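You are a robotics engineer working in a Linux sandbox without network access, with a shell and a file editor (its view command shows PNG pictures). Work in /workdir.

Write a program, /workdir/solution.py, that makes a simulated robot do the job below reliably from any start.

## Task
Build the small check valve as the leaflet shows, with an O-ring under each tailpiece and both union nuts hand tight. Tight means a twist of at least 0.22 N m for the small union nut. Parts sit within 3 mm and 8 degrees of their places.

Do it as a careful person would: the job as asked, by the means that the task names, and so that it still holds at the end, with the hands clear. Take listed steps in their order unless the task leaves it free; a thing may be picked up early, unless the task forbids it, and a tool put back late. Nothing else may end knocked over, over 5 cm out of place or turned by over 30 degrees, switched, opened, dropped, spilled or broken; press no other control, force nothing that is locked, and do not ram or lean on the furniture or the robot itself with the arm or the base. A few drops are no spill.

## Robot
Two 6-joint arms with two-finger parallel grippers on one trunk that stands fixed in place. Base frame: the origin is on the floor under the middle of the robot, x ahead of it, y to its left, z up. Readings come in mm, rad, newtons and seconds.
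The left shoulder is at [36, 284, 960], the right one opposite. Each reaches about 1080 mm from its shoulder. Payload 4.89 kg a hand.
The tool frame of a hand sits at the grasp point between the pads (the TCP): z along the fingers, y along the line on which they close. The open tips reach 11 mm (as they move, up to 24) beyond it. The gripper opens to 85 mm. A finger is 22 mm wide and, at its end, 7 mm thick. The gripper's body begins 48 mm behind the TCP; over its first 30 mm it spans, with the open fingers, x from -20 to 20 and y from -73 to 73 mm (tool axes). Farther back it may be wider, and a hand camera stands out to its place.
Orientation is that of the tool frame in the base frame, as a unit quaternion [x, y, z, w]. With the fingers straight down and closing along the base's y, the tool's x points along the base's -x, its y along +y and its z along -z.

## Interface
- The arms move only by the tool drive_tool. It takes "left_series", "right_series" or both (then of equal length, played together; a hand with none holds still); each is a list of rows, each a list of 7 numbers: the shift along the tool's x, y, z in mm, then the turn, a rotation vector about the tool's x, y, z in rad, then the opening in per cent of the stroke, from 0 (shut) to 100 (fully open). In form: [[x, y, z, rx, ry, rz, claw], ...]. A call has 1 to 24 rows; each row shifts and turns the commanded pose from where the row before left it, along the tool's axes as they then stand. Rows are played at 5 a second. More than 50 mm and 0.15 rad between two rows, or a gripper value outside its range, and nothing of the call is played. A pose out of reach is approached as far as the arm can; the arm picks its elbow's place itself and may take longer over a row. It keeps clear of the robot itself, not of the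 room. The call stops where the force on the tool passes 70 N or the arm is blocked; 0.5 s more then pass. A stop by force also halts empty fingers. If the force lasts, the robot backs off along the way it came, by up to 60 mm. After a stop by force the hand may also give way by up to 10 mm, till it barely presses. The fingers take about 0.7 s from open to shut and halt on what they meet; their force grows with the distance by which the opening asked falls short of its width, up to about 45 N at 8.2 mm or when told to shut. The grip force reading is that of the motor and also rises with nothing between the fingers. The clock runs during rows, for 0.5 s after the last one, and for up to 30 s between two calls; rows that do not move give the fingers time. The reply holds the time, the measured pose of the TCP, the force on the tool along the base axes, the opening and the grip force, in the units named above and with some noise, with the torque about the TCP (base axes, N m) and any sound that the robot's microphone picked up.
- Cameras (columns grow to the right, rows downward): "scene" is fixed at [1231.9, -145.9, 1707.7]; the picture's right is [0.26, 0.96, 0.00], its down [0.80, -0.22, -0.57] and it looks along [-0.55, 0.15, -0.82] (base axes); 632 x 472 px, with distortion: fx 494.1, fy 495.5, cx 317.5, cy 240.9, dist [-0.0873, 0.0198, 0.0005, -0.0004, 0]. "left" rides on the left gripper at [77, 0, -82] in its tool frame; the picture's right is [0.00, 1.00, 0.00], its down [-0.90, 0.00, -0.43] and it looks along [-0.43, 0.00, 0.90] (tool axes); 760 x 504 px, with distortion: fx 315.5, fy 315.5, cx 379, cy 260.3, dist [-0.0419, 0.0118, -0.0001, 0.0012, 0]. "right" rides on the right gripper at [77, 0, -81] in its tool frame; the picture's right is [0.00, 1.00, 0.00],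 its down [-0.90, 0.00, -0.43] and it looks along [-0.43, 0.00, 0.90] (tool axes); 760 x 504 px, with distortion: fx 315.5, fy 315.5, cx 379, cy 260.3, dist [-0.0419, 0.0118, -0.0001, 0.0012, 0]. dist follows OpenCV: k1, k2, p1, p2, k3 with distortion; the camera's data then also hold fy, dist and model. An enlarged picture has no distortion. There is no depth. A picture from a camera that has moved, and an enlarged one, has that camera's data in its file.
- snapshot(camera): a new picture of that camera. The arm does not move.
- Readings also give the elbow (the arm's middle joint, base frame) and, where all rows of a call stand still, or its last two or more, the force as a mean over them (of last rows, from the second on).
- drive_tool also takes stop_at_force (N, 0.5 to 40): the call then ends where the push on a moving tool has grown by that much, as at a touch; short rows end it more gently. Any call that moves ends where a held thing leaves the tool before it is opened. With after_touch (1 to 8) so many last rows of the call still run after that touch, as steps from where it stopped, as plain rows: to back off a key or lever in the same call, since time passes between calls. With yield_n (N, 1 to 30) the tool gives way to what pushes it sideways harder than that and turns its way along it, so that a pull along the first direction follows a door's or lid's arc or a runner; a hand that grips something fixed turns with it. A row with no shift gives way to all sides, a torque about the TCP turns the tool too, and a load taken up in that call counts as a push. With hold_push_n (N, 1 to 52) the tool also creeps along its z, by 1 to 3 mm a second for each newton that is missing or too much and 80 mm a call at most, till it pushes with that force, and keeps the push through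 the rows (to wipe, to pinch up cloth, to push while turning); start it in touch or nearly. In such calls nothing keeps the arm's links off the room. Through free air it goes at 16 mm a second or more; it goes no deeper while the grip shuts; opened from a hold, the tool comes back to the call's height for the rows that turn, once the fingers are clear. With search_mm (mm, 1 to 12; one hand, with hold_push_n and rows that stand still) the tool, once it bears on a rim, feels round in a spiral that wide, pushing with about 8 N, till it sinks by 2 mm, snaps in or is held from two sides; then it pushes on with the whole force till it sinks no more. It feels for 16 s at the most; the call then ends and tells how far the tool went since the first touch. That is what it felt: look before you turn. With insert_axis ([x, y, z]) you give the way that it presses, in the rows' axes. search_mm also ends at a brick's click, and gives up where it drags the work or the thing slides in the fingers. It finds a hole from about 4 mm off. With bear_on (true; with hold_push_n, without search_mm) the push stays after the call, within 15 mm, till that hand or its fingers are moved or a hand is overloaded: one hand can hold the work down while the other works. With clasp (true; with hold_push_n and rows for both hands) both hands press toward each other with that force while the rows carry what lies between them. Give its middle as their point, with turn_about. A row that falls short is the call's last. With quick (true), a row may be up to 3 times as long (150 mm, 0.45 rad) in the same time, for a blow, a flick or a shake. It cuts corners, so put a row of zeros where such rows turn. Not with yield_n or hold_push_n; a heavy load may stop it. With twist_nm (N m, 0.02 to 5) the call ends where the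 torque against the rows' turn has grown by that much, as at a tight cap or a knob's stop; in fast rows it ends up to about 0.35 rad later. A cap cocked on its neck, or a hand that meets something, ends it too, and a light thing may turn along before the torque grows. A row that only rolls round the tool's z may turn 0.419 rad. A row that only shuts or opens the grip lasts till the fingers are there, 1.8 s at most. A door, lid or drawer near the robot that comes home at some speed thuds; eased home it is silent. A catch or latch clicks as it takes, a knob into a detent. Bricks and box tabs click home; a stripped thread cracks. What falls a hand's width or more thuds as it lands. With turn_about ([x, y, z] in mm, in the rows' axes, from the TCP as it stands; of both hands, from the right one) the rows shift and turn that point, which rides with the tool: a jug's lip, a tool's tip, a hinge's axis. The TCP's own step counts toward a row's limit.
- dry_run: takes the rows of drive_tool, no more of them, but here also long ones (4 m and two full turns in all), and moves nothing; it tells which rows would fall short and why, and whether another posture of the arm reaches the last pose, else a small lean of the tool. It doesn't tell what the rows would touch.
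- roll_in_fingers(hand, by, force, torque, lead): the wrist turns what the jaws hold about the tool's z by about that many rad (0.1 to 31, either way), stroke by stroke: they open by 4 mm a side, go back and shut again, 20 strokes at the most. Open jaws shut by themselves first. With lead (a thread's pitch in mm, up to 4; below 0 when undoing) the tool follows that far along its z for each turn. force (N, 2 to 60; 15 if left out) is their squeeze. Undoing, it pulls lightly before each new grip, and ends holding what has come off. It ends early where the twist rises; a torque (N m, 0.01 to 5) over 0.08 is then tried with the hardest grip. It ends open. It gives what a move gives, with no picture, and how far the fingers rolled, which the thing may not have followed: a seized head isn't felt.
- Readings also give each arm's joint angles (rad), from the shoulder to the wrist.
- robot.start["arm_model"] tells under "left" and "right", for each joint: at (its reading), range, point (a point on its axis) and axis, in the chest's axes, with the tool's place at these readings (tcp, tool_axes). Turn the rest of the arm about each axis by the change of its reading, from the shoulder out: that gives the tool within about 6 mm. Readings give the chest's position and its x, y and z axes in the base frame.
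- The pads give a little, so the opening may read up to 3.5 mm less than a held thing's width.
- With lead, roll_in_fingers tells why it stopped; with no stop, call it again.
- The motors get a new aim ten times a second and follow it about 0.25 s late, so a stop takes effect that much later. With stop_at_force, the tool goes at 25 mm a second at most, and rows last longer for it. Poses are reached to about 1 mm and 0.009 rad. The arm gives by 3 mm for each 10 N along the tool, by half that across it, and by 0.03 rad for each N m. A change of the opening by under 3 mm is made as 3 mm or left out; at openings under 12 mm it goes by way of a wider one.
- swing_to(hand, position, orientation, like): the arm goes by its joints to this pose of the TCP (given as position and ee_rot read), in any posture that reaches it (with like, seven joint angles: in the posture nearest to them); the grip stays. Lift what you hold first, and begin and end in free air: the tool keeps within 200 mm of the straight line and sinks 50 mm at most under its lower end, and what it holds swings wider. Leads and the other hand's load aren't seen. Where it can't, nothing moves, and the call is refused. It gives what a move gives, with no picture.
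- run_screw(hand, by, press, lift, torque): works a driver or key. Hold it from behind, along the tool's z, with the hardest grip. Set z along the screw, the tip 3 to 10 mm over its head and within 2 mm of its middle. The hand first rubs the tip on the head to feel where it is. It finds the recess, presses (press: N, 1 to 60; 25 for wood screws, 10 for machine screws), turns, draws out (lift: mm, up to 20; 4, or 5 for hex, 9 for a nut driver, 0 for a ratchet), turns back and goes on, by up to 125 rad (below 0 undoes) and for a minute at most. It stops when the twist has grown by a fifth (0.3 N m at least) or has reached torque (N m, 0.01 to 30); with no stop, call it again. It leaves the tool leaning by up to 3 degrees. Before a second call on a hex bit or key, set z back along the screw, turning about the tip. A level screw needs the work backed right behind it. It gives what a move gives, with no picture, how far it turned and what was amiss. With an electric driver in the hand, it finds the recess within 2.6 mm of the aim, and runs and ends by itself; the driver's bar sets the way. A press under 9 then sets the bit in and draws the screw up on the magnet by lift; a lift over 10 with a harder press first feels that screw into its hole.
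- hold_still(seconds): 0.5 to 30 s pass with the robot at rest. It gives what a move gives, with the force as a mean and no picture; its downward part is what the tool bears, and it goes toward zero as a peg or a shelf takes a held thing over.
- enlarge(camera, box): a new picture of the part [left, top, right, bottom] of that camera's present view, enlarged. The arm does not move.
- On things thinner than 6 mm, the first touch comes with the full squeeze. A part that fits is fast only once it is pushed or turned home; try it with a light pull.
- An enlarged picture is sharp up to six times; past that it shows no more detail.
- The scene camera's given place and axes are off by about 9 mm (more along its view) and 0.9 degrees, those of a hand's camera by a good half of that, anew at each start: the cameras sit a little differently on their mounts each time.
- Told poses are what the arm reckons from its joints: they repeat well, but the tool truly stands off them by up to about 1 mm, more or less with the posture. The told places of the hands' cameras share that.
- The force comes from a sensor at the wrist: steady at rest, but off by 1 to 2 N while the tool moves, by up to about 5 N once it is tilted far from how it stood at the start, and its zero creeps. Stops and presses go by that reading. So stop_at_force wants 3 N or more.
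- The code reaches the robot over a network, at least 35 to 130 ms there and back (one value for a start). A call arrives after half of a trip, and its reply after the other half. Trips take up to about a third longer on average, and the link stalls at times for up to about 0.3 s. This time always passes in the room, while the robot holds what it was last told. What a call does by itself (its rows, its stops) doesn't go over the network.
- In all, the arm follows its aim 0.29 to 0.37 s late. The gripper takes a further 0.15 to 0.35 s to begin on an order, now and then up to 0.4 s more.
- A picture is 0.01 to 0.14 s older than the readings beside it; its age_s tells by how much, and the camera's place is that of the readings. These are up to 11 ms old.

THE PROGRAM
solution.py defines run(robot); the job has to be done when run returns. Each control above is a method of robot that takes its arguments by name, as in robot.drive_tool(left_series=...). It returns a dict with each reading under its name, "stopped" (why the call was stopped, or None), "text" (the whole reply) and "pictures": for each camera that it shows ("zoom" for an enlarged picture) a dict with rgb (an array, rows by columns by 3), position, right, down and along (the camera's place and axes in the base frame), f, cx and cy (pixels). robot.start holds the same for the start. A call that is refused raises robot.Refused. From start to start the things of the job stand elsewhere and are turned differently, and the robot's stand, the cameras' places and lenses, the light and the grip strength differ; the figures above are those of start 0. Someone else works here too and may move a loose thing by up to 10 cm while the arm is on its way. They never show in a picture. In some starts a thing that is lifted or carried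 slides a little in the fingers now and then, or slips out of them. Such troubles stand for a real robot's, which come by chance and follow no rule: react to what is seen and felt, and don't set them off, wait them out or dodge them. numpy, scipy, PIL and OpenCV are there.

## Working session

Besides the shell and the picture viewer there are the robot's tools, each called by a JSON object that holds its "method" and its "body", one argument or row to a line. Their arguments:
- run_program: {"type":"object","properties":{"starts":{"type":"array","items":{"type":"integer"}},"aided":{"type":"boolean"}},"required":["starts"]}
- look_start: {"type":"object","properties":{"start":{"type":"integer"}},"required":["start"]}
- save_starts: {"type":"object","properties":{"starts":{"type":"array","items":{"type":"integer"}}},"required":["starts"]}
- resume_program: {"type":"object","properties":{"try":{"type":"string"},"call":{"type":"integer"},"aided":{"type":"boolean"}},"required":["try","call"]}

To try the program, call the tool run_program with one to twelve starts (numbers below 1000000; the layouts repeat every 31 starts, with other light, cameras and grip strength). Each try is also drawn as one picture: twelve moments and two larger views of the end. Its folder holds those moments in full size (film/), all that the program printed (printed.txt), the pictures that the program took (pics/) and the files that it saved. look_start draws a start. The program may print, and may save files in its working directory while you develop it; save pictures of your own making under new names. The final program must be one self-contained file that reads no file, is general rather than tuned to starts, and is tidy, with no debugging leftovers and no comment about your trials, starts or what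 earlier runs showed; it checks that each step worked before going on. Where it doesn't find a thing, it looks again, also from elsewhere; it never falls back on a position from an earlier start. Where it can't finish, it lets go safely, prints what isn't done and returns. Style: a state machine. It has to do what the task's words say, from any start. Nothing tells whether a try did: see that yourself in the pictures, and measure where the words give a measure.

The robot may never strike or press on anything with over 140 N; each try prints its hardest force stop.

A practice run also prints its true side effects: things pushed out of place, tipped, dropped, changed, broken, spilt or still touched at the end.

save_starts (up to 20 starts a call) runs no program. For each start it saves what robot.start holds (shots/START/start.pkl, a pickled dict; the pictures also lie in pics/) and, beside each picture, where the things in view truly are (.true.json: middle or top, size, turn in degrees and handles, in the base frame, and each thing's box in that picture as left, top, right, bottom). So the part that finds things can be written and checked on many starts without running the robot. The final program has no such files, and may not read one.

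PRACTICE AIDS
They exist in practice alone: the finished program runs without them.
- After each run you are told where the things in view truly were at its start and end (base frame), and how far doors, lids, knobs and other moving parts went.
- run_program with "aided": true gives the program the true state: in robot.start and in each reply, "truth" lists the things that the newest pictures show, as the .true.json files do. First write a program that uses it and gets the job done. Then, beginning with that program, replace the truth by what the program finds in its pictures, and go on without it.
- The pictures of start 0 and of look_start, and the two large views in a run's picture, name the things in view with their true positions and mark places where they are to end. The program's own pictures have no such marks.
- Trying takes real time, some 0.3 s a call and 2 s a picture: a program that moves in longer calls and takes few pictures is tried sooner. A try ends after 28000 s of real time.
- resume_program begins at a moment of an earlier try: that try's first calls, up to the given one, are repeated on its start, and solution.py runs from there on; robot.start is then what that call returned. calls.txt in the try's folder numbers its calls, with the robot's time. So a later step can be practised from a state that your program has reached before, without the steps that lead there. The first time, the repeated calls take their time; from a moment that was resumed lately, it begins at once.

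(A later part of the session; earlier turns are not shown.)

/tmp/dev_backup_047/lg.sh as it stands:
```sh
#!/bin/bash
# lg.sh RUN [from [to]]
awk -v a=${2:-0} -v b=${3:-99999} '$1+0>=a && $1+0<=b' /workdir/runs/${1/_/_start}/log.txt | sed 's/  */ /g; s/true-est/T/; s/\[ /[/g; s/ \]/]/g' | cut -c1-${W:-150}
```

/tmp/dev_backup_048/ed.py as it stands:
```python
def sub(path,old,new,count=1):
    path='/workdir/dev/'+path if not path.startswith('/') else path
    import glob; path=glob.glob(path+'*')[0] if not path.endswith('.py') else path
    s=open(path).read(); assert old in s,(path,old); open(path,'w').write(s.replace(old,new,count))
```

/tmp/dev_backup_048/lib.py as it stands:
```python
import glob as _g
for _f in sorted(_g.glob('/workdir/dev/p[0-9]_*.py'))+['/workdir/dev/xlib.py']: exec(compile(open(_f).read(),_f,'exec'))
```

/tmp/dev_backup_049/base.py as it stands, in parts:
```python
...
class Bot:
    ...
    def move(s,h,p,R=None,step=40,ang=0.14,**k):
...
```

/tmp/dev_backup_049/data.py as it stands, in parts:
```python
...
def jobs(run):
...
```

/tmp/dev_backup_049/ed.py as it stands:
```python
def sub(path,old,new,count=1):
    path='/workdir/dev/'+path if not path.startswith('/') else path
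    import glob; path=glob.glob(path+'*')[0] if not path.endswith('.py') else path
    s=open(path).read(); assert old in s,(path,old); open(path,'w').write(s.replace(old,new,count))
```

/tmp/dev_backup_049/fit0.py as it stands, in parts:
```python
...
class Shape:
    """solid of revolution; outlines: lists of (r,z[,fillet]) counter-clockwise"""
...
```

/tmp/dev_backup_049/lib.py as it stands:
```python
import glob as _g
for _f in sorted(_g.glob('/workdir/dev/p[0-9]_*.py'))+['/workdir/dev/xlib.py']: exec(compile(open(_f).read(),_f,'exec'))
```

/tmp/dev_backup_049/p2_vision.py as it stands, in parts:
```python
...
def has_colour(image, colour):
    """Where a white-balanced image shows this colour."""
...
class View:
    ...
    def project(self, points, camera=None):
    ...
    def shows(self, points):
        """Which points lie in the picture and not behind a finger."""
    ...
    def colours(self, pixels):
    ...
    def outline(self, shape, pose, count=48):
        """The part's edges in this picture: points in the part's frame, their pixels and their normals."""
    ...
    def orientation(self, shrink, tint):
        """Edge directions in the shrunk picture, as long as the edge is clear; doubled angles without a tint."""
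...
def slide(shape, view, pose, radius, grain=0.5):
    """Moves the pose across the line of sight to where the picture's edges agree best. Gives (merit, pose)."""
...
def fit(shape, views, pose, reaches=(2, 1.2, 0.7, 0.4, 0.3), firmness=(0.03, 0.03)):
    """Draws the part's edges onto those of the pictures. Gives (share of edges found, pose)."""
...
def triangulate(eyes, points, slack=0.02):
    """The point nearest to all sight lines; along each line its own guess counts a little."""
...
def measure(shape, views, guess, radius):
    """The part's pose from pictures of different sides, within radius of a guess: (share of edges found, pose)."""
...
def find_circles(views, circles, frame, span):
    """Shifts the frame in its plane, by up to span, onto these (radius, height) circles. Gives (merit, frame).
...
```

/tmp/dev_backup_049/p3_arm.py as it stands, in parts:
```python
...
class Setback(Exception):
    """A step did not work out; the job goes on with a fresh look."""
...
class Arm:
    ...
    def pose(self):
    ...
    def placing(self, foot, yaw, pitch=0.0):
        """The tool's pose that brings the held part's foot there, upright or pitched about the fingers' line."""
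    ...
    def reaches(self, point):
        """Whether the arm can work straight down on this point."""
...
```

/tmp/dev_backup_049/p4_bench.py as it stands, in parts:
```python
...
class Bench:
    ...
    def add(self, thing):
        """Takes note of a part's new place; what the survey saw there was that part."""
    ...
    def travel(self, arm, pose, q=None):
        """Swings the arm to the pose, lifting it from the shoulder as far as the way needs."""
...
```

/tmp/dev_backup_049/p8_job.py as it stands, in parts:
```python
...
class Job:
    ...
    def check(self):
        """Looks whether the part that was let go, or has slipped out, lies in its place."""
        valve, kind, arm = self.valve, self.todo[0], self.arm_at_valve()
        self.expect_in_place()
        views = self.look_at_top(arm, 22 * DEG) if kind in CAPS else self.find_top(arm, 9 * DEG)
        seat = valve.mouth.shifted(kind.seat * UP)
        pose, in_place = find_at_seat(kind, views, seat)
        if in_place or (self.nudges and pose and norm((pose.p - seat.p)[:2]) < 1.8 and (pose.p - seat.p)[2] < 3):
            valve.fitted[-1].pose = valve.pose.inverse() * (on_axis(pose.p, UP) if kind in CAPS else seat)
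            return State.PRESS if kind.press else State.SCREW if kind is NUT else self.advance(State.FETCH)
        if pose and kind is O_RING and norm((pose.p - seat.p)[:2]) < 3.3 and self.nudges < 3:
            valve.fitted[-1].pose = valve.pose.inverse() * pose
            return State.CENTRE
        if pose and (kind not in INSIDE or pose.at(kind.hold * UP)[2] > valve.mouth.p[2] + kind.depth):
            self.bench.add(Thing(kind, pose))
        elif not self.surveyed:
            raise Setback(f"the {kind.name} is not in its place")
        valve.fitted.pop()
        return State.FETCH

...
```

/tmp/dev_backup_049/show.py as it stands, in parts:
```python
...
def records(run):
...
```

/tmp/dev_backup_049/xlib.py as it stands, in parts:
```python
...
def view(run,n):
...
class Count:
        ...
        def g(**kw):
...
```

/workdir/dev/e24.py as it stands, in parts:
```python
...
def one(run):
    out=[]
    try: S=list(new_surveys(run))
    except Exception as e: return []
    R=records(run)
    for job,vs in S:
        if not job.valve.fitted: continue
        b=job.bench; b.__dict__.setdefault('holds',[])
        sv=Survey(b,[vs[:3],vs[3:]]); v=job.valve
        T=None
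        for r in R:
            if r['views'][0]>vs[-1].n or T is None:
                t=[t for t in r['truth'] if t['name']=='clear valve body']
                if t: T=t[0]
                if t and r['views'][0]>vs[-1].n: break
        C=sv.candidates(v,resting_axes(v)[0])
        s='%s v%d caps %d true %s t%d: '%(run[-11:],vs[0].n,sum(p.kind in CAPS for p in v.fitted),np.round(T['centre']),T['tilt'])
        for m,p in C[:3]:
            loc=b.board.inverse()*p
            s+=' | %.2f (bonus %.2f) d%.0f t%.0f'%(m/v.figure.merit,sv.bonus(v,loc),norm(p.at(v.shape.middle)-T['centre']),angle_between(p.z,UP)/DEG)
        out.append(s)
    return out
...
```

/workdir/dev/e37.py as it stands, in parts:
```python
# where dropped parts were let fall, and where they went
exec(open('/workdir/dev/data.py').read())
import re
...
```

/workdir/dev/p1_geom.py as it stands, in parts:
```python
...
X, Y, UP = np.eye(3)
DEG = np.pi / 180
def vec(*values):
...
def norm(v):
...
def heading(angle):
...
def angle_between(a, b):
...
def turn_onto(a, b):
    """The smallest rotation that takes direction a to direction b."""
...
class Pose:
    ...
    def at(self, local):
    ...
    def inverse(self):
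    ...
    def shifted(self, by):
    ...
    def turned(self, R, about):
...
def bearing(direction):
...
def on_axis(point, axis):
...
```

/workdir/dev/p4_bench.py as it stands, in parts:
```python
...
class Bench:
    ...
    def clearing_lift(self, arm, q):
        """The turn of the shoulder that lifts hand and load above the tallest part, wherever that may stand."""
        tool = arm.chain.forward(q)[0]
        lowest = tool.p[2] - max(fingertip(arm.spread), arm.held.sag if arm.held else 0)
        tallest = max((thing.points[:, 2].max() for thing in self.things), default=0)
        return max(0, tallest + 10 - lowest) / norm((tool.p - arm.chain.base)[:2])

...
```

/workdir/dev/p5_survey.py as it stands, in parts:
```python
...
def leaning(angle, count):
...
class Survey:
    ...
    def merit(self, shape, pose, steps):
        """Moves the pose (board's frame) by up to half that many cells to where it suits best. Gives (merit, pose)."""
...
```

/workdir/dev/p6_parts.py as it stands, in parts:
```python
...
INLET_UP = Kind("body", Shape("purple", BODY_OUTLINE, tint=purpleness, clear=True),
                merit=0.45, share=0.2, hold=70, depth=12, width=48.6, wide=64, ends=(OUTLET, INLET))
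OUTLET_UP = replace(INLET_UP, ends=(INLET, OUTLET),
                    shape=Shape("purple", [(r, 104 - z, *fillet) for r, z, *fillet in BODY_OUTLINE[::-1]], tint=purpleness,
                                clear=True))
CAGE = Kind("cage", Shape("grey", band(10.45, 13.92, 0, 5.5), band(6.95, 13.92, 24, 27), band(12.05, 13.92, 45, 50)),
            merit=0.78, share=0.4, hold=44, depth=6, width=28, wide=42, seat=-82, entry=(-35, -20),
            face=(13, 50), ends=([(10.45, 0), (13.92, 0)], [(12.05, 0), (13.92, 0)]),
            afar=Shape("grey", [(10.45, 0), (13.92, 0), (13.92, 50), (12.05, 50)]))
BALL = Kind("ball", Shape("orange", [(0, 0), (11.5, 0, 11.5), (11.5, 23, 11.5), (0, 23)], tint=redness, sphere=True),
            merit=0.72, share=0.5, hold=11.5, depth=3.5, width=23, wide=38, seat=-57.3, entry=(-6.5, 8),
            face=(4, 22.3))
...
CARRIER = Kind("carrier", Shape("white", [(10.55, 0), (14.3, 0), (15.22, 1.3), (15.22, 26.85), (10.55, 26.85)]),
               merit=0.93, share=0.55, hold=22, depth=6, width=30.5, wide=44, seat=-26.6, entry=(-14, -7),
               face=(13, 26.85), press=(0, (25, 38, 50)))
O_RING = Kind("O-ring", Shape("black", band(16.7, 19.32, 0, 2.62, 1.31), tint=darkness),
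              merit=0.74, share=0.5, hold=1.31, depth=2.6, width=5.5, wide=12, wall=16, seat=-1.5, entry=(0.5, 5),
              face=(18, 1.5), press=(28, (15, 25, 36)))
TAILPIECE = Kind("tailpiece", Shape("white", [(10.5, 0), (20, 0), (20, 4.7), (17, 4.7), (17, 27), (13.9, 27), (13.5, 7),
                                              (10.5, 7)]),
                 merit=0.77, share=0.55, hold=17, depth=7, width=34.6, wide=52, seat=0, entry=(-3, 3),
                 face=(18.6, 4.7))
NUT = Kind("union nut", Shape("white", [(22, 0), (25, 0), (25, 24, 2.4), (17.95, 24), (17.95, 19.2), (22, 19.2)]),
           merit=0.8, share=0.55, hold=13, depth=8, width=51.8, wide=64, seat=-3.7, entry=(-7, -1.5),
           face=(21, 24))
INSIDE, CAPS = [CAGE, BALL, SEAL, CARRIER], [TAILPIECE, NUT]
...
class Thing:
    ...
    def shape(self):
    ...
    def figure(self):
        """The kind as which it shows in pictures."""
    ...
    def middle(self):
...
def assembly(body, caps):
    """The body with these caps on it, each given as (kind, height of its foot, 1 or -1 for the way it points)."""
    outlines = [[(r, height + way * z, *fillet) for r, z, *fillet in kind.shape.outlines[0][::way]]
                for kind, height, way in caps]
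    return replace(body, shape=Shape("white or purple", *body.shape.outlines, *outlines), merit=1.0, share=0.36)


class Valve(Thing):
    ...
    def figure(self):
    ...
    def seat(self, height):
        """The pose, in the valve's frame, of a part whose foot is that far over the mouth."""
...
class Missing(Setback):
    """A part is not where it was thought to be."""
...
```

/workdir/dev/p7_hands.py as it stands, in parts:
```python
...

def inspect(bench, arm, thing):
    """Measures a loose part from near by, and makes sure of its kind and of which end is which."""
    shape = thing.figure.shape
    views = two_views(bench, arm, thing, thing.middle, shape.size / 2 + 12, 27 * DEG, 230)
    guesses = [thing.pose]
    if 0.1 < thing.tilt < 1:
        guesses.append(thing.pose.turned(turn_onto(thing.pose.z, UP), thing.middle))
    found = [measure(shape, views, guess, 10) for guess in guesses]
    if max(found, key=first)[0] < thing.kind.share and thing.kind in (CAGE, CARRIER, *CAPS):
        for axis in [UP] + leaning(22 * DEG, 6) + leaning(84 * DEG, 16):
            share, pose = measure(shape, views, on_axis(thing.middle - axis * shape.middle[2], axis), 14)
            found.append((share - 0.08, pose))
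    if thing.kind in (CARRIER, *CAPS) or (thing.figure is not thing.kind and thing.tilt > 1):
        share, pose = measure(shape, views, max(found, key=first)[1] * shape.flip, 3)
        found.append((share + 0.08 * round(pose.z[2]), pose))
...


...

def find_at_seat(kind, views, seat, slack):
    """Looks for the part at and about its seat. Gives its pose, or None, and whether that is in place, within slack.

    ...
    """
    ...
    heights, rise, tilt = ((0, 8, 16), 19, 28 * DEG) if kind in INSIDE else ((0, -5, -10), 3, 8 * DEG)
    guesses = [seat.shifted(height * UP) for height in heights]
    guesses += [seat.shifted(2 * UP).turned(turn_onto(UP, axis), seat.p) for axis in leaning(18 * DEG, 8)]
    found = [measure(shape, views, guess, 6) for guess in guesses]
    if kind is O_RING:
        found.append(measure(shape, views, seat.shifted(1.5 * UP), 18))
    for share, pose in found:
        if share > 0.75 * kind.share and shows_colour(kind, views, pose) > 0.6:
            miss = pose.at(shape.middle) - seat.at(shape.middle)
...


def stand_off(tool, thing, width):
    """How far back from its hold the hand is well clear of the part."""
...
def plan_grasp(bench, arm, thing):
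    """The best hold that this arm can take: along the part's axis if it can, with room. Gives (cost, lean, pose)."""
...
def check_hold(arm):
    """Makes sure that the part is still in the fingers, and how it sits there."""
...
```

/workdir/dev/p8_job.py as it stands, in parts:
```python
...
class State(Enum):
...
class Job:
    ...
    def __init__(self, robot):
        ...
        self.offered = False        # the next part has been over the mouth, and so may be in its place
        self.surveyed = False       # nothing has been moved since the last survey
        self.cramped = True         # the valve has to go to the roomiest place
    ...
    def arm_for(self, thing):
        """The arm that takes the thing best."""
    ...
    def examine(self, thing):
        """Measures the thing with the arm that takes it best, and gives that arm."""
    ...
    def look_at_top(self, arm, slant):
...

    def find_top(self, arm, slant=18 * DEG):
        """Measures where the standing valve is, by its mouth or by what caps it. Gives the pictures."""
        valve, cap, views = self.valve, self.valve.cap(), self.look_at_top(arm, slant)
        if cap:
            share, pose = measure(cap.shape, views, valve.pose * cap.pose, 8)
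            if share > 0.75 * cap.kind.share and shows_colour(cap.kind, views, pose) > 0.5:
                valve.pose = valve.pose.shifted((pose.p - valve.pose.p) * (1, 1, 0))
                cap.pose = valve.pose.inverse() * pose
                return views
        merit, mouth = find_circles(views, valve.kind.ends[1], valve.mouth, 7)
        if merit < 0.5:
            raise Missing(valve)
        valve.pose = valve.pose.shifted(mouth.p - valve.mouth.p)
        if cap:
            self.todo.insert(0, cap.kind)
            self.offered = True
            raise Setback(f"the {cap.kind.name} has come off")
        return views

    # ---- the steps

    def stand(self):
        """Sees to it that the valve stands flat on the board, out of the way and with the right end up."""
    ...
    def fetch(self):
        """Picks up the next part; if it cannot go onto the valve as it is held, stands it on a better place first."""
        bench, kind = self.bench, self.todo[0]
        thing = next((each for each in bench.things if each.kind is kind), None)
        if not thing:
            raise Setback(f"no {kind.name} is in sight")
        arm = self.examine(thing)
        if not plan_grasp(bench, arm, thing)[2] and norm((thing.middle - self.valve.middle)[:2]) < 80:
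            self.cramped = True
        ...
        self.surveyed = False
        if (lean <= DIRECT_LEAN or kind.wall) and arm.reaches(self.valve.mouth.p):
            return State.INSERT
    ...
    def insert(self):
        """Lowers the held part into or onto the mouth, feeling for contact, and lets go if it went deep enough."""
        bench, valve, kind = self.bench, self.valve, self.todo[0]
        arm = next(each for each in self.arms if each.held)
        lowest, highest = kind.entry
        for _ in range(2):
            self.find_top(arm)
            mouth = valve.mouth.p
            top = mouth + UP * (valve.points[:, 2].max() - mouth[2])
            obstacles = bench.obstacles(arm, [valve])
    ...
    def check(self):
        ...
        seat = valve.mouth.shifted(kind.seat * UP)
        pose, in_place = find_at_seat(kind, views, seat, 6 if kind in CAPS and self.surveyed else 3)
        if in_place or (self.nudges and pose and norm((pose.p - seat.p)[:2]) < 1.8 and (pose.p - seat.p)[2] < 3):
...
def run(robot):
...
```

View /tmp/a.png

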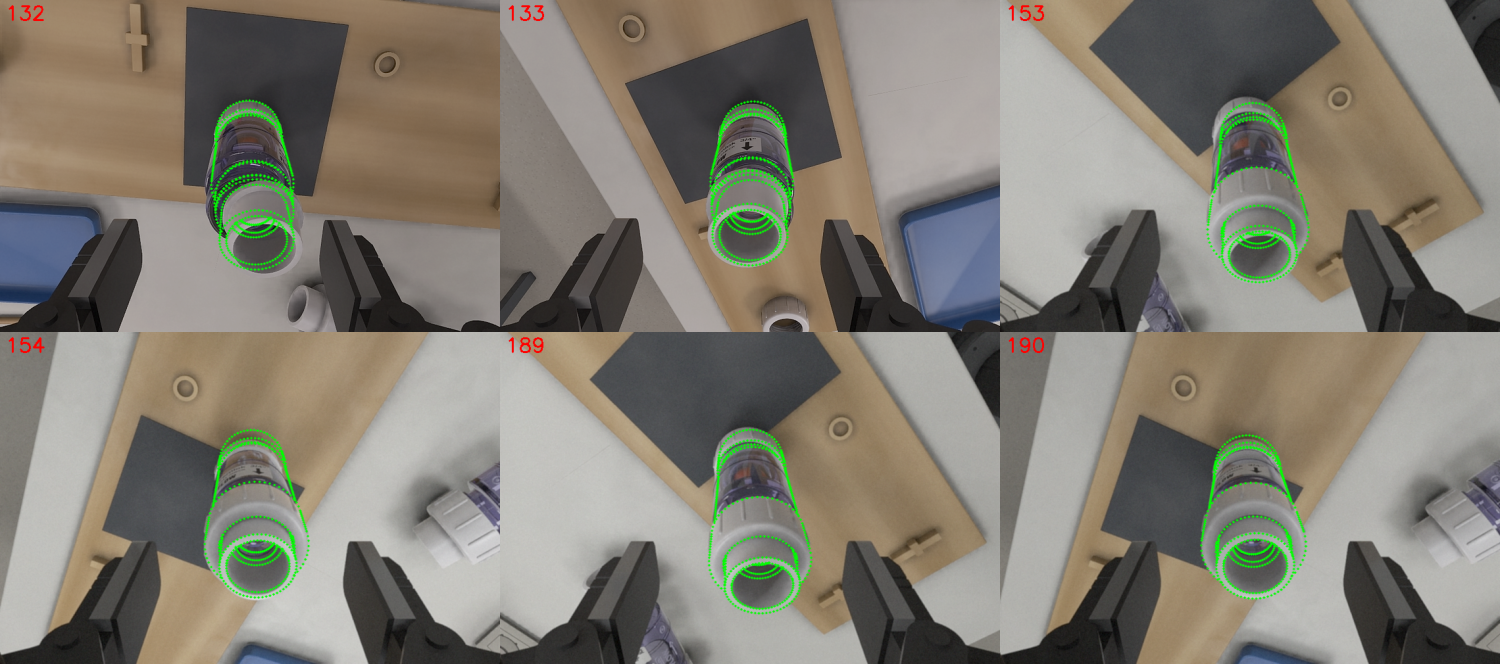

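```bash
cd /workdir; cat > dev/e38.py <<'E'
exec(open('/workdir/dev/data.py').read())
from multiprocessing import Pool
def one(run):
    out=[]; seen=set()
    try: R=records(run)
    except Exception: return []
    for r in R:
        sh=r['args'][0]
        if r['name']=='measure' and r['by']=='inspect' and id(sh) in FIG and r['views'][0] not in seen:
            seen.add(r['views'][0]); s,p=r['out']; c=p.at(INLET_UP.shape.middle)
            T=[t for t in r['truth'] if t['name']=='clear valve body']; d=norm(vec(*T[0]['centre'])-c) if T else 999
            out.append((round(float(s),2),run[-11:].replace('_start',':'),r['views'][0],len(FIG[id(sh)][1]),int(d),T[0]['tilt'] if T else None))
    return out
with Pool(2) as P: O=sum(P.map(one,sorted(glob.glob('/workdir/runs/04[5-9]_start*')+glob.glob('/workdir/runs/050_start*'))),[])
print('good',np.percentile([o[0] for o in O if o[4]<5],[0,5,25,50,100]),len(O))
print([o for o in sorted(O) if o[0]<.47 or o[4]>=5])
E
python3 dev/e38.py
```

```text
good [0.29 0.38 0.44 0.48 0.62] 152
[(0.13, '50:199', 156, 3, 194, 180), (0.15, '50:203', 169, 4, 186, 174), (0.18, '50:199', 148, 3, 236, 180), (0.2, '048:85', 108, 2, 376, 72), (0.23, '49:193', 205, 2, 241, 180), (0.29, '50:199', 140, 3, 5, 180), (0.29, '50:203', 161, 4, 4, 174), (0.32, '048:88', 170, 4, 2, 90), (0.32, '50:199', 132, 3, 5, 180), (0.32, '50:203', 153, 4, 3, 174), (0.37, '048:87', 133, 1, 2, 0), (0.37, '048:87', 142, 1, 1, 0), (0.37, '50:205', 185, 4, 1, 0), (0.38, '45:107', 158, 4, 1, 0), (0.38, '49:192', 160, 4, 1, 0), (0.4, '048:82', 165, 4, 0, 0), (0.4, '048:87', 151, 1, 1, 0), (0.41, '45:125', 171, 4, 1, 0), (0.41, '50:201', 126, 2, 0, 180), (0.41, '50:205', 102, 2, 1, 180), (0.41, '50:205', 151, 4, 0, 90), (0.41, '50:205', 165, 4, 0, 90), (0.42, '045:97', 156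, 4, 0, 0), (0.42, '045:98', 143, 4, 0, 0), (0.42, '047:49', 150, 4, 0, 0), (0.42, '048:88', 181, 4, 1, 0), (0.42, '49:196', 107, 2, 0, 180), (0.42, '49:197', 187, 3, 0, 180), (0.42, '50:203', 189, 4, 1, 174), (0.42, '50:207', 162, 4, 0, 0), (0.42, '50:209', 101, 2, 0, 180), (0.42, '50:209', 146, 4, 0, 0), (0.42, '50:210', 141, 4, 0, 0), (0.43, '045:99', 133, 2, 0, 180), (0.43, '045:99', 177, 4, 1, 0), (0.43, '45:103', 148, 3, 1, 180), (0.43, '49:192', 105, 2, 0, 180), (0.43, '50:206', 181, 4, 0, 0), (0.44, '045:93', 158, 4, 0, 0), (0.44, '45:103', 169, 4, 1, 0), (0.44, '49:192', 125, 2, 1, 180), (0.44, '49:196', 147, 4, 1, 0), (0.44, '49:197', 147, 3, 1, 180), (0.44, '50:202', 161, 4, 0, 0), (0.45, '045:93', 117, 2, 0, 180), (0.45, '045:97', 98, 2, 1, 180), (0.45, '047:51', 174, 4, 1, 0), (0.45, '047:53', 166, 2, 0, 180), (0.45, '048:83', 123, 2, 0, 180), (0.45, '49:189', 159, 4, 1, 0), (0.45, '49:193', 155, 2, 0, 180), (0.45, '49:197', 177, 3, 1, 180), (0.45, '50:200', 123, 2, 1, 180), (0.45, '50:200', 154, 4, 1, 0), (0.45, '50:203', 201, 4, 1, 0), (0.46, '047:50', 146, 4, 1, 0), (0.46, '047:53', 178, 2, 0, 180), (0.46, '047:57', 103, 2, 0, 180), (0.46, '048:78', 189, 4, 1, 0), (0.46, '048:79', 100, 2, 0, 180), (0.46, '048:89', 175, 4, 1, 0), (0.5, '047:57', 176, 3, 999, None), (0.52, '047:57', 184, 3, 999, None), (0.53, '047:57', 166, 3, 999, None), (0.54, '047:57', 192, 3, 999, None)]
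```

```bash
cd /workdir; cat > dev/e39.py <<'E'
# the barrel's outline in the views of a tailpiece on the valve
exec(open('/workdir/dev/data.py').read())
from multiprocessing import Pool
BARREL=Shape("purple",[(10,24),(24,24),(24,80),(10,80)],tint=purpleness,clear=True)
def one(run):
    out=[]; seen=set(); rng=np.random.default_rng(1)
    for r in records(run):
        if r['name']=='measure' and r['args'][0] is TAILPIECE.shape and r['views'][0] not in seen and r['args'][1].p[2]>860:
            seen.add(r['views'][0]); vs=[view(run,n) for n in r['views']]
            s,p=measure(TAILPIECE.shape,vs,r['args'][1],6)
            if s<.56 or abs(p.p[2]-r['args'][1].p[2])>3: continue
            K=INLET_UP if p.p[2]<890 else OUTLET_UP; g=on_axis(p.p-104*UP,UP); row=[]
            d=np.r_[rng.normal(size=2),0]; d*=4/norm(d)
            for sh in K.shape,:
                s2,q=measure(sh,vs,g.shifted(d),8); row+= [s2,*(q.at(70*UP)-g.at(70*UP)),angle_between(q.z,UP)/DEG]
                q=g.shifted(d); P=[slide(sh,v,q,9)[1].at(sh.middle) for v in vs]; m=triangulate([v.camera.p for v in vs],P)
                s2,q=fit(sh,vs,q.shifted((m-q.at(sh.middle))*(1,1,0)),(3,2,1.2,.7,.4,.3),(0.03,1e4)); row+=[s2,*(q.at(70*UP)-g.at(70*UP))]
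            out.append(row)
    return out
with Pool(2) as P: O=np.array(sum(P.map(one,sorted(glob.glob('/workdir/runs/049_start*')+glob.glob('/workdir/runs/050_start*'))),[]))
q=[0,5,50,90,97,100]; print(len(O))
print('free share',np.percentile(O[:,0],q),'lat',np.percentile(norm(O[:,1:3]),q),'z',np.percentile(O[:,3],q),'tilt',np.percentile(O[:,4],q))
print('firm share',np.percentile(O[:,5],q),'lat',np.percentile(norm(O[:,6:8]),q),'z',np.percentile(O[:,8],q))
E
time python3 dev/e39.py
```

```text
80
free share [0.26 0.28 0.35 0.41 0.44 0.45] lat [ 0.09  0.16  0.62  1.66  5.66 12.13] z [-15.1    3.84  13.82  22.25  23.12  24.84] tilt [0.07 0.33 1.63 3.31 3.61 5.26]
firm share [0.2  0.21 0.27 0.33 0.38 0.39] lat [0.11 0.2  0.62 1.8  6.27 9.5 ] z [-1.35 -0.03  4.73  7.94 13.55 15.04]
real	0m19.067s
user	0m33.455s
sys	0m0.255s
```

```bash
cd /workdir; cat > dev/e39.py <<'E'
# the barrel's outline in the views of a tailpiece on the valve
exec(open('/workdir/dev/data.py').read())
from multiprocessing import Pool
def stand_fit(shape,views,pose,span):
    """grid search in the level plane"""
    offs=np.mgrid[-span:span+.1:.5,-span:span+.1:.5].reshape(2,-1).T; merit=np.zeros(len(offs))
    for v in views:
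        pts,px,nr=v.outline(shape,pose); F=v.orientation(1,shape.tint) if 0 else v.orientation(2,shape.tint)
        sl=np.array([v.project(pose.at(pts)+e)-px for e in (X,Y)])
        sp=((px+np.tensordot(offs,sl,1)+.5)/2-.5).astype(np.float32)
        merit+=np.tensordot(cv2.remap(F,sp[...,0],sp[...,1],cv2.INTER_LINEAR),nr,2)/len(px)/len(views)
    return merit.max(),pose.shifted(np.r_[offs[merit.argmax()],0])
def one(run):
    out=[]; seen=set(); rng=np.random.default_rng(1)
    for r in records(run):
        if r['name']=='measure' and r['args'][0] is TAILPIECE.shape and r['views'][0] not in seen and r['args'][1].p[2]>860:
            seen.add(r['views'][0]); vs=[view(run,n) for n in r['views']]
            s,p=measure(TAILPIECE.shape,vs,r['args'][1],6)
            if s<.56 or abs(p.p[2]-r['args'][1].p[2])>3: continue
            K=INLET_UP if p.p[2]<890 else OUTLET_UP; g=on_axis(p.p-104*UP,UP); row=[]
            d=np.r_[rng.normal(size=2),0]; d*=4/norm(d)
            m,q=stand_fit(K.shape,vs,g.shifted(d),10); m2,_=stand_fit(K.shape,vs,g.shifted(d*12),10)
            out.append([m,*(q.p-g.p)[:2],m2])
            if norm(q.p-g.p)>2.2: print(run,r['views'],m,q.p-g.p)
    return out
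with Pool(2) as P: O=np.array(sum(P.map(one,sorted(glob.glob('/workdir/runs/049_start*')+glob.glob('/workdir/runs/050_start*'))),[]))
q=[0,5,50,90,97,100]; print(len(O))
print('merit',np.percentile(O[:,0],q),'lat',np.percentile(norm(O[:,1:3]),q),'false',np.percentile(O[:,3],q))
E
time python3 dev/e39.py
```

```text
/workdir/runs/049_start190 [82, 83] 0.1340082981119693 [-1.45  8.69  0.  ]
/workdir/runs/049_start190 [88, 89] 0.13312543388572445 [2.98 0.62 0.  ]
/workdir/runs/049_start190 [120, 121] 0.14557373885690023 [2.59 0.27 0.  ]
/workdir/runs/049_start190 [131, 132] 0.1197908278053435 [4.29 3.44 0.  ]
/workdir/runs/049_start191 [86, 87] 0.13888740350239193 [8.05 5.69 0.  ]
/workdir/runs/049_start191 [92, 93] 0.14908175833292192 [5.98 4.12 0.  ]
/workdir/runs/049_start191 [124, 125] 0.12660838609637914 [-1.91 -3.73  0.  ]
/workdir/runs/049_start191 [130, 131] 0.12031186094960736 [-4.21  2.94  0.  ]
/workdir/runs/049_start192 [86, 87] 0.1792166104366777 [3.05 0.19 0.  ]
/workdir/runs/049_start192 [92, 93] 0.16432263958516602 [5.98 3.62 0.  ]
/workdir/runs/049_start192 [134, 135] 0.142385852503918 [ 3.09 -0.23  0.  ]
/workdir/runs/049_start193 [82, 83] 0.26834722532288563 [-1.95 -1.31  0.  ]
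/workdir/runs/050_start199 [82, 83] 0.1311031707570597 [ 2.55 -0.31  0.  ]
/workdir/runs/050_start199 [88, 89] 0.11529491552916009 [2.48 0.12 0.  ]
/workdir/runs/050_start199 [120, 121] 0.17327730343760503 [9.59 0.27 0.  ]
/workdir/runs/050_start200 [88, 89] 0.14649523610480752 [ 2.48 -0.38  0.  ]
/workdir/runs/050_start200 [132, 133] 0.13381728608511315 [ 3.09 -0.73  0.  ]
/workdir/runs/050_start201 [95, 96] 0.13687993512651359 [ 3.05 -0.31  0.  ]
/workdir/runs/050_start205 [82, 83] 0.1654225724104562 [-0.95 -6.31  0.  ]
/workdir/runs/050_start205 [88, 89] 0.11726433514198335 [ 3.48 -0.38  0.  ]
/workdir/runs/050_start205 [121, 122] 0.11450172131536185 [1.09 2.27 0.  ]
/workdir/runs/050_start207 [136, 137] 0.166332428452424 [-2.91 10.27  0.  ]
/workdir/runs/049_start187 [100, 101] 0.1285840895099788 [ 6.05 -4.31  0.  ]
/workdir/runs/049_start187 [106, 107] 0.1402783202516631 [ 2.98 -1.38  0.  ]
/workdir/runs/049_start187 [138, 139] 0.15742268779122914 [ 0.59 -2.73  0.  ]
/workdir/runs/049_start189 [99, 100] 0.1437280756104748 [ 8.55 -4.31  0.  ]
/workdir/runs/049_start189 [105, 106] 0.13029296880401534 [ 4.98 -0.88  0.  ]
/workdir/runs/049_start189 [137, 138] 0.13059702834768455 [ 3.59 -1.23  0.  ]
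/workdir/runs/049_start196 [88, 89] 0.14880963170110517 [ 3.05 -0.81  0.  ]
/workdir/runs/049_start196 [126, 127] 0.14611354700598606 [2.59 0.77 0.  ]
/workdir/runs/049_start197 [88, 89] 0.19936854406972632 [ 1.48 -1.88  0.  ]
/workdir/runs/049_start198 [93, 94] 0.13485089597088556 [1.55 3.19 0.  ]
/workdir/runs/049_start198 [99, 100] 0.14313970991069414 [ 2.98 -0.88  0.  ]
/workdir/runs/049_start198 [131, 132] 0.11877581573437422 [1.09 2.77 0.  ]
/workdir/runs/050_start202 [103, 104] 0.24682115997336007 [0.98 2.12 0.  ]
/workdir/runs/050_start203 [82, 83] 0.1631661584957736 [-1.45  3.69  0.  ]
/workdir/runs/050_start203 [88, 89] 0.14644225024875598 [ 5.48 -2.88  0.  ]
/workdir/runs/050_start204 [82, 83] 0.20122303580112522 [2.05 2.19 0.  ]
/workdir/runs/050_start204 [88, 89] 0.21984253142350574 [2.48 1.62 0.  ]
/workdir/runs/050_start204 [120, 121] 0.1306943903816468 [ 0.09 -2.73  0.  ]
/workdir/runs/050_start208 [82, 83] 0.18575833443950898 [0.05 3.69 0.  ]
/workdir/runs/050_start209 [82, 83] 0.13881179470604957 [ 3.55 -2.81  0.  ]
/workdir/runs/050_start209 [120, 121] 0.21604769560699885 [ 2.09 -0.73  0.  ]
/workdir/runs/050_start209 [131, 132] 0.17415460739470745 [2.79 2.94 0.  ]
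/workdir/runs/050_start210 [88, 89] 0.14250370947546748 [2.98 0.62 0.  ]
/workdir/runs/050_start210 [126, 127] 0.12829157173770303 [-1.71  1.44  0.  ]
80
merit [0.11 0.12 0.15 0.23 0.28 0.3 ] lat [ 0.49  0.74  2.5   6.44  9.59 10.67] false [0.03 0.05 0.09 0.12 0.16 0.18]
real	0m8.645s
user	0m15.287s
sys	0m0.211s
```

```bash
cd /workdir; cat > /tmp/ed1.py <<'E'
exec(open('/workdir/dev/ed.py').read())
sub('p6_','merit=1.0, share=0.36)','merit=1.0, share=0.26)')
sub('p7_','''    if max(found, key=first)[0] < thing.kind.share and thing.kind in (CAGE, CARRIER, *CAPS):
        for axis in [UP] + leaning(22 * DEG, 6) + leaning(84 * DEG, 16):
            share, pose = measure(shape, views, on_axis(thing.middle - axis * shape.middle[2], axis), 14)
            found.append((share - 0.08, pose))
''','''    if max(found, key=first)[0] < thing.figure.share + 0.12:
        for axis in other_axes(thing):
            share, pose = measure(shape, views, on_axis(thing.middle - axis * thing.shape.middle[2], axis), 14)
            found.append((0.88 * share, pose))
''')
sub('p7_','''def inspect(''','''def other_axes(thing):
    """The ways in which a part may lie if the survey has misjudged it."""
    if isinstance(thing, Valve):
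        return [thing.pose.R @ axis for axis in leaning(6 * DEG, 6)]
    return [] if thing.kind.flat or thing.kind is BALL else [UP] + leaning(22 * DEG, 6) + leaning(84 * DEG, 16)


def inspect(''')
sub('p7_','def find_at_seat(kind, views, seat, slack):','def find_at_seat(kind, views, seat):')
sub('p7_',' and whether that is in place, within slack.',' and whether that is in place.')
sub('p7_','''    guesses = [seat.shifted(height * UP) for height in heights]
    guesses += [seat.shifted(2 * UP).turned(turn_onto(UP, axis), seat.p) for axis in leaning(18 * DEG, 8)]
    found = [measure(shape, views, guess, 6) for guess in guesses]
    if kind is O_RING:
        found.append(measure(shape, views, seat.shifted(1.5 * UP), 18))
    for share, pose in found:
''','''    slack = 6 if kind is NUT else 3.3
    guesses = [(seat.shifted(height * UP), 6) for height in heights] + [(seat.shifted(UP), 18)]
    guesses += [(seat.shifted(2 * UP).turned(turn_onto(UP, axis), seat.p), 6) for axis in leaning(18 * DEG, 8)]
    for share, pose in (measure(shape, views, *guess) for guess in guesses):
''')
sub('p7_','''def stand_off(''','''def sees_barrel(arm, valve):
    """Whether the near side of the standing valve shows where it should."""
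    view = arm.look(valve.middle, 45)
    turns = bearing(view.camera.p - valve.middle) + np.linspace(-1, 1, 21)
    points = valve.middle + [24 * heading(turn) + height * UP for turn in turns for height in range(-28, 29, 8)]
    return has_colour(view.colours(view.project(points)), "purple").mean() > 0.1


def stand_off(''')
sub('p8_','find_at_seat(kind, views, seat, 6 if kind in CAPS and self.surveyed else 3)','find_at_seat(kind, views, seat)')
s=open('/workdir/dev/p8_job.py').read()
a=s.index('    def find_top('); b=s.index('    # ---- the steps')
s=s[:a]+'''    def find_top(self, arm, slant=18 * DEG):
        """Measures where the standing valve is, by its mouth or by the tailpiece on it. Gives the pictures."""
        valve, cap, views = self.valve, self.valve.cap(), self.look_at_top(arm, slant)
        if cap:
            pose, in_place = find_at_seat(cap.kind, views, valve.mouth)
            if not in_place:
                self.todo.insert(0, cap.kind)
                self.offered = True
                raise Setback(f"the {cap.kind.name} is no longer in its place")
            valve.pose = valve.pose.shifted((pose.p - valve.pose.p) * (1, 1, 0))
            cap.pose = valve.pose.inverse() * on_axis(pose.p, UP)
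        else:
            merit, mouth = find_circles(views, valve.kind.ends[1], valve.mouth, 7)
            if merit < 0.5:
                raise Missing(valve)
            valve.pose = valve.pose.shifted(mouth.p - valve.mouth.p)
        self.aimed = arm
        return views

'''+s[b:]
open('/workdir/dev/p8_job.py','w').write(s)
sub('p8_','''        self.surveyed = False       # nothing''','''        self.aimed = None           # the arm that has just measured where the valve is
        self.surveyed = False       # nothing''')
sub('p8_','''        bench, kind = self.bench, self.todo[0]
        thing = next(''','''        bench, valve, kind = self.bench, self.valve, self.todo[0]
        thing = next(''')
sub('p8_','''        arm = self.examine(thing)
        if not plan_grasp(bench, arm, thing)[2] and norm((thing.middle - self.valve.middle)[:2]) < 80:''','''        arm, self.aimed = self.arm_for(thing), None
        if arm.reaches(valve.mouth.p) and norm((thing.middle - valve.middle)[:2]) > 30:
            self.find_top(arm)
        arm = self.examine(thing)
        if not plan_grasp(bench, arm, thing)[2] and norm((thing.middle - valve.middle)[:2]) < 80:''')
sub('p8_','''kind.wall) and arm.reaches(self.valve.mouth.p):''','''kind.wall) and arm.reaches(valve.mouth.p):''')
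sub('p8_','''            self.find_top(arm)
            mouth = valve.mouth.p
''','''            if self.aimed is not arm:
                self.find_top(arm)
            mouth = valve.mouth.p
''')
sub('p8_','''            self.offered = True
            bench.travel(arm, arm.placing(top + 20 * UP, yaw))
            check_hold(arm)
''','''            self.offered, self.aimed = True, None
            aside = ((arm.pose * arm.held.pose).p - mouth) * (1, 1, 0)
            bench.travel(arm, arm.placing(top + 15 * UP + aside * 70 / max(70, norm(aside)), yaw))
            arm.move(arm.placing(top + 15 * UP, yaw), speed=100)
            check_hold(arm)
            if not sees_barrel(arm, valve):
                raise Missing(valve)
''')
sub('p4_','''        """The turn of the shoulder that lifts hand and load above the tallest part, wherever that may stand."""
''','''        """The turn of the shoulder that lifts the hand above the tallest part, wherever that may stand.

        A load only clears the loose parts: if it slips out, it should not fall far.
        """
''')
sub('p4_','''        tallest = max((thing.points[:, 2].max() for thing in self.things), default=0)
''','''        things = [thing for thing in self.things if not (arm.held and isinstance(thing, Valve))]
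        tallest = max((thing.points[:, 2].max() for thing in things), default=0)
''')
E
python3 /tmp/ed1.py; cat > dev/e40.py <<'E'
exec(open('/workdir/dev/data.py').read())
class A:
    def __init__(s,v): s.v=v
    def look(s,*a): return s.v
out=[]
for run in sorted(glob.glob('/workdir/runs/050_start*')):
    R=records(run)
    for job,state,n,nv in jobs(run):
        if state is State.INSERT:
            try: v=view(run,nv+3)
            except Exception: continue
            valve=job.valve
            if norm((v.tool.p-valve.middle)[:2])>30: continue
            res=[]
            for off in (0*UP,60*X):
                m=valve.middle+off
                turns = bearing(v.camera.p - m) + np.linspace(-1, 1, 21)
                P = m + [24 * heading(turn) + height * UP for turn in turns for height in range(-28, 29, 8)]
                sh=v.shows(P); res+=[sh.mean(),has_colour(v.colours(v.project(P)),'purple')[sh].mean() if sh.any() else np.nan]
            out.append((job.todo[0].name,*res))
for k in set(o[0] for o in out):
    O=np.array([o[1:] for o in out if o[0]==k]); print(k,len(O),'shown',np.percentile(O[:,0],[0,50]),'purple',np.nanpercentile(O[:,1],[0,10,50,100]))
run='/workdir/runs/050_start203'
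for r in records(run):
    if r['name']=='measure' and r['views'][0] in(153,161) :
        vs=[view(run,n) for n in r['views']]; sh,g,_=r['args']
        F=[measure(sh,vs,on_axis(g.at(52*UP)-52*(g.R@a),g.R@a),14) for a in leaning(6*DEG,6)]
        print([('%.2f'%s,round(angle_between(p.z,UP)/DEG,1)) for s,p in F])
run='/workdir/runs/050_start199'
for n in 132,:
    p,ok=find_at_seat(TAILPIECE,[view(run,n),view(run,n+1)],on_axis(vec(656.5,49.5,903),UP)); print(p and p.p,ok)
E
python3 dev/e40.py 2>&1 | grep -v Warn
```

```text
  return _nanquantile_unchecked(
O-ring 24 shown [0.02 0.1 ] purple [0.   0.33 0.4  0.68]
union nut 21 shown [0. 0.] purple [0.5 0.9 1.  1. ]
cage 12 shown [0.01 0.13] purple [0.24 0.26 0.47 0.67]
tailpiece 22 shown [0.   0.03] purple [0.2  0.28 0.69 1.  ]
ball 12 shown [0. 0.] purple [nan nan nan nan]
seat seal 12 shown [0. 0.] purple [nan nan nan nan]
carrier 12 shown [0. 0.] purple [0.5  0.55 0.75 1.  ]
[('0.23', np.float64(5.8)), ('0.24', np.float64(5.8)), ('0.27', np.float64(4.0)), ('0.49', np.float64(5.3)), ('0.31', np.float64(4.1)), ('0.30', np.float64(6.0))]
[('0.25', np.float64(4.3)), ('0.22', np.float64(6.8)), ('0.30', np.float64(5.1)), ('0.43', np.float64(5.2)), ('0.25', np.float64(4.7)), ('0.24', np.float64(5.8))]
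[648.63  49.23 902.74] False
```

```bash
cd /workdir; W=170 dev/lg.sh 050_205 | grep -B6 -A1 "PRINT.*nut is not" | grep -v twist| cut -c1-170; sed -n '/^[0-9]* [0-9]*s == TIGHTEN/,+3p' runs/050_start205/log.txt | tail -0
```

```text
650 1084s sight NUT 140 0.54 d(tool) [0.3 0.4 0.4] [-0.2 0.1] w 64.8 T [-0.2 -0.2 -2.3] t0
662 1102s sight NUT 141 0.59 d(tool) [0. 0.7 -0.1] [-0.1 0.2] w 64.3 T [-0.7 0.3 -1.7] t0
671 1118s sight NUT 142 0.50 d(tool) [0.7 -0. -0.2] [0. 0.] w 64.3 T [-0.2 -0.2 -2.2] t0
675 1122s == TIGHTEN union nut
683 1143s sight FIG 143 0.39 d(tool) [-1.8 0.6 -1.] [0.6 0.3] w 52.0 T [-3.1 -0.1 -1.5] t179
695 1158s sight FIG 144 0.38 d(tool) [-1.2 1.3 -1.] [0.3 -0.6] w 64.8 T [1.1 -0.7 -1.] t179
695 1158s PRINT tighten: the nut is not between the fingers
695 1158s SETBACK
--
760 1304s measure NUT [154, 155] 0.57 [701.6 -61. 889.1] d [1.3 -1.4 -0.3] [0.1 0.7] T [0.3 -0.2 -0.1] t0
760 1304s == SCREW union nut
767 1322s sight NUT 156 0.56 d(tool) [-0.6 -1.1 4.1] [0.2 0.] w 64.3 T [-0.3 0.1 -2.2] t0
768 1322s == TIGHTEN union nut
776 1344s sight FIG 157 0.34 d(tool) [-2.8 1.2 -2.9] [1. 0.3] w 51.5 T [-3.9 -0.5 -3.5] t179
784 1356s sight FIG 158 0.37 d(tool) [-0.1 1.1 -1.8] [0.1 -0.6] w 64.3 T [0.2 -0.6 -1.5] t180
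784 1356s PRINT tighten: the nut is not between the fingers
784 1356s SETBACK
--
840 1487s feel put_down True short [-0.5 0.2 7.6] at [689.9 -65. 870.5] w 48.8
842 1490s == STAND union nut
842 1490s == CHECK union nut
848 1503s measure NUT [168, 169] 0.67 [699.2 -59.6 888.9] d [-0.5 -0.3 -0.5] [0.1 -0.1] T [-0.3 -0.4 0.1] t0
848 1503s == SCREW union nut
855 1521s sight NUT 170 0.36 d(tool) [0.7 -0.5 2.8] [-0.2 -0.] w 64.3 T [-2.5 2. -7.5] t0
855 1521s PRINT screw: the nut is not between the fingers
855 1521s SETBACK
```

```bash
cd /workdir; python3 dev/show.py 3 500 050_205 142 143 144 157 158 170; grep -h "  sight FIG\|  sight NUT" runs/050_start*/log.txt runs/049_start*/log.txt | awk '{k=$4; v=$6; n=$5; if(k=="FIG"||$0~/w 6[34]/){ key=k FILENAME n $2; if(v>b[key]) b[key]=v; kk[key]=k}} END{for(i in b) print kk[i], b[i]}' | sort | awk '{a[$1]=a[$1]" "$2} END{for(k in a) print k, a[k]}' | cut -c1-330
```

```text
NUT  0.36 0.47 0.49 0.49 0.50 0.50 0.51 0.51 0.52 0.53 0.53 0.53 0.53 0.53 0.54 0.54 0.54 0.54 0.54 0.54 0.55 0.55 0.55 0.55 0.55 0.55 0.55 0.55 0.55 0.56 0.56 0.56 0.56 0.56 0.56 0.56 0.56 0.56 0.57 0.57 0.57 0.57 0.57 0.57 0.57 0.57 0.57 0.57 0.57 0.58 0.58 0.58 0.58 0.58 0.58 0.58 0.58 0.58 0.58 0.59 0.59 0.59 0.59 0.59 0.59 
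FIG  0.34 0.37 0.38 0.39 0.41 0.42 0.42 0.42 0.42 0.44 0.44 0.45 0.45 0.46 0.46 0.46 0.46 0.46 0.47 0.47 0.47 0.47 0.47 0.47 0.48 0.48 0.48 0.48 0.48 0.48 0.49 0.49 0.49 0.49 0.49 0.50 0.50 0.50 0.50 0.50 0.50 0.50 0.51 0.51 0.51 0.51 0.51 0.52 0.52 0.52 0.52 0.52 0.52 0.52 0.52 0.52 0.52 0.52 0.52 0.52 0.52 0.53 0.53 0.53 0.53 
```

View /tmp/a.png

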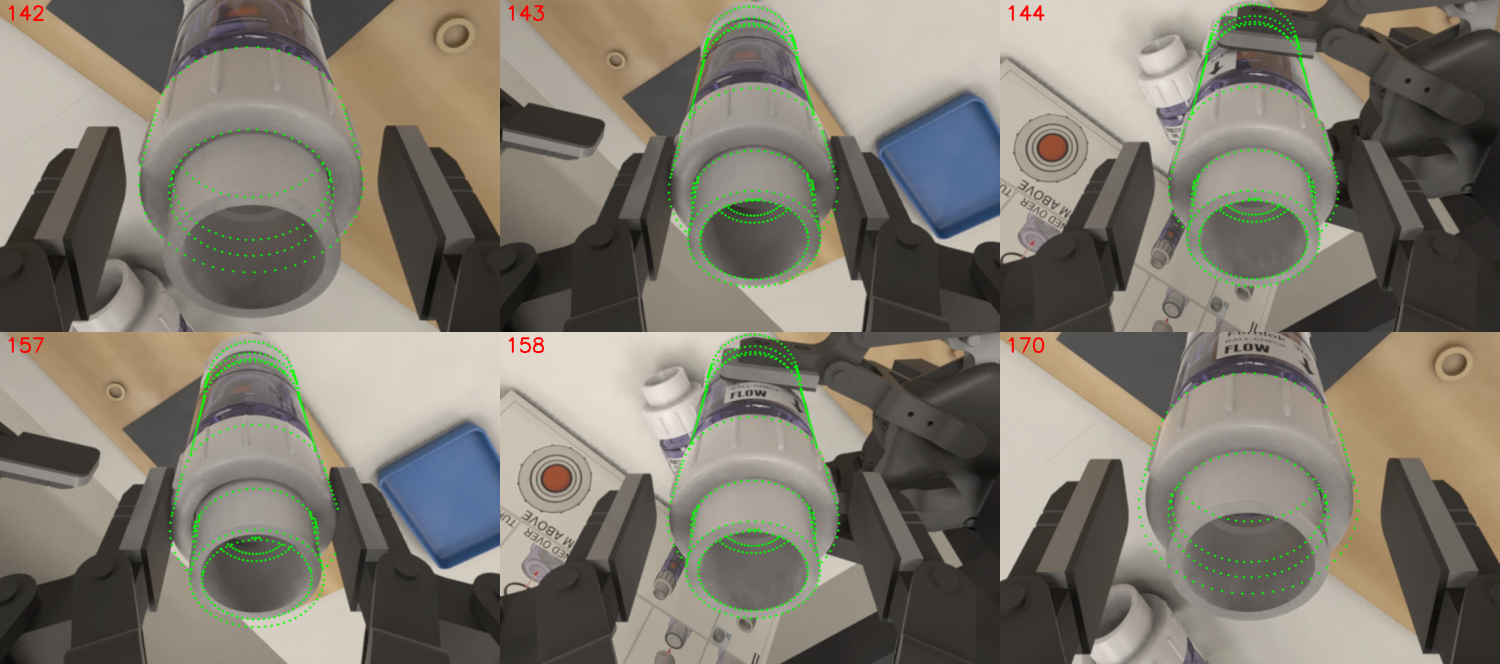

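```bash
cd /workdir; awk '$1>=840 && $1<=855' runs/050_start205/log.txt | sed 's/  */ /g' | cut -c1-150;  awk '$1>=750 && $1<=767' runs/050_start205/log.txt | sed 's/  */ /g' | cut -c1-150
```

```text
840 1487s feel put_down True short [-0.5 0.2 7.6] at [689.9 -65. 870.5] w 48.8
842 1490s == STAND union nut
842 1490s == CHECK union nut
848 1503s measure NUT [168, 169] 0.47 [699. -60.9 903.5] d [-0. -0.5 4. ] [3.7 4.6] true-est [ -0.7 -0.1 -14.4] t0
848 1503s measure NUT [168, 169] 0.43 [700.6 -61.8 899.3] d [ 0.3 -2.8 4.9] [-2.7 -2. ] true-est [ -1.1 2.2 -10.3] t0
848 1503s measure NUT [168, 169] 0.67 [699.2 -59.6 888.9] d [-0.5 -0.3 -0.5] [ 0.1 -0.1] true-est [-0.3 -0.4 0.1] t0
848 1503s measure NUT [168, 169] 0.38 [694.5 -60.6 897. ] d [-5.5 0.1 -4.5] [19.6 6.3] true-est [ 0.4 -0.7 -7.2] t0
848 1503s measure NUT [168, 169] 0.37 [695.4 -63. 895.7] d [-3.8 -4. -5.8] [17. 12.5] true-est [ 0. 0.4 -5.9] t0
848 1503s measure NUT [168, 169] 0.42 [700.8 -65.3 900.7] d [ 0.3 -6. -0.8] [-3.7 20.2] true-est [ -1. 1.1 -10.9] t0
848 1503s measure NUT [168, 169] 0.46 [703.4 -65.4 901. ] d [ 3.8 -5.4 -0.7] [-14.2 17.2] true-est [ -1.5 1.7 -11. ] t0
848 1503s measure NUT [168, 169] 0.48 [705.8 -61.9 899.8] d [ 6. -1.3 -1.8] [-20.8 5.4] true-est [-2.4 0.7 -9.9] t0
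848 1503s measure NUT [168, 169] 0.37 [702.6 -55.3 902.8] d [3.8 3.4 1.3] [-10.3 -17.7] true-est [ -1.5 -1. -13.1] t0
848 1503s measure NUT [168, 169] 0.40 [696.6 -54.4 901.6] d [-1.6 5.2 0.1] [ 7.4 -19.5] true-est [ 0.9 -1.5 -11.8] t0
848 1503s measure NUT [168, 169] 0.41 [695.4 -55.4 901.9] d [-4.2 3.7 0.3] [ 15.1 -16.1] true-est [ 0.4 -1.2 -12. ] t0
848 1503s == SCREW union nut
855 1521s sight NUT 170 0.36 d(tool) [ 0.7 -0.5 2.8] [-0.2 -0. ] w 64.3 true-est [-2.5 2. -7.5] t0
855 1521s PRINT screw: the nut is not between the fingers
855 1521s SETBACK
855 1521s == RECOVER union nut
752 1290s feel put_down True short [-0.4 0. 8.6] at [707.6 -67.8 870.6] w 48.8
754 1294s == STAND union nut
754 1294s == CHECK union nut
760 1304s measure NUT [154, 155] 0.39 [702.3 -60.9 906.1] d [ 1.8 -1.2 6.7] [-0.3 1.2] true-est [ -0.2 -0.3 -17.1] t0
760 1304s measure NUT [154, 155] 0.43 [701.9 -62.2 895.3] d [ 1.3 -2.7 0.9] [-0.8 0.3] true-est [ 0.3 1.2 -6.3] t0
760 1304s measure NUT [154, 155] 0.57 [701.6 -61. 889.1] d [ 1.3 -1.4 -0.3] [0.1 0.7] true-est [ 0.3 -0.2 -0.1] t0
760 1304s measure NUT [154, 155] 0.39 [698.1 -60.2 893.4] d [-3.6 -1.2 -7.7] [14.2 -1.7] true-est [ 0.9 -0.4 -4. ] t0
760 1304s measure NUT [154, 155] 0.43 [697.9 -63.7 895.3] d [-2.5 -4.8 -6.2] [14.9 12.2] true-est [ 1. 0.1 -5.6] t0
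760 1304s measure NUT [154, 155] 0.39 [700.4 -64.2 893.2] d [ 0.6 -5.8 -8. ] [ 2.9 16. ] true-est [ 1. -0.1 -3.7] t0
760 1304s measure NUT [154, 155] 0.47 [705.2 -65.3 898.6] d [ 5.6 -5.8 -2.8] [-10.9 14.9] true-est [-0.9 1.1 -8.9] t0
760 1304s measure NUT [154, 155] 0.45 [707.7 -61.4 895.9] d [ 8.2 -1.9 -5.3] [-16.7 0.6] true-est [-2.3 0.3 -6.4] t0
760 1304s measure NUT [154, 155] 0.46 [703.8 -55.6 895.8] d [ 4.9 4. -5.4] [ -7.4 -13.7] true-est [-0.3 -2.5 -6.3] t0
760 1304s measure NUT [154, 155] 0.46 [698.3 -55.8 901.5] d [-0.6 4.2 0.1] [ 7.5 -17.9] true-est [ 2.2 -1.4 -11.8] t0
760 1304s measure NUT [154, 155] 0.42 [697.9 -56.5 900.9] d [-3. 2.9 -0.5] [ 12. -15.] true-est [ 1.6 -1.4 -11.2] t0
760 1304s == SCREW union nut
767 1322s sight NUT 156 0.56 d(tool) [-0.6 -1.1 4.1] [0.2 0. ] w 64.3 true-est [-0.3 0.1 -2.2] t0
```

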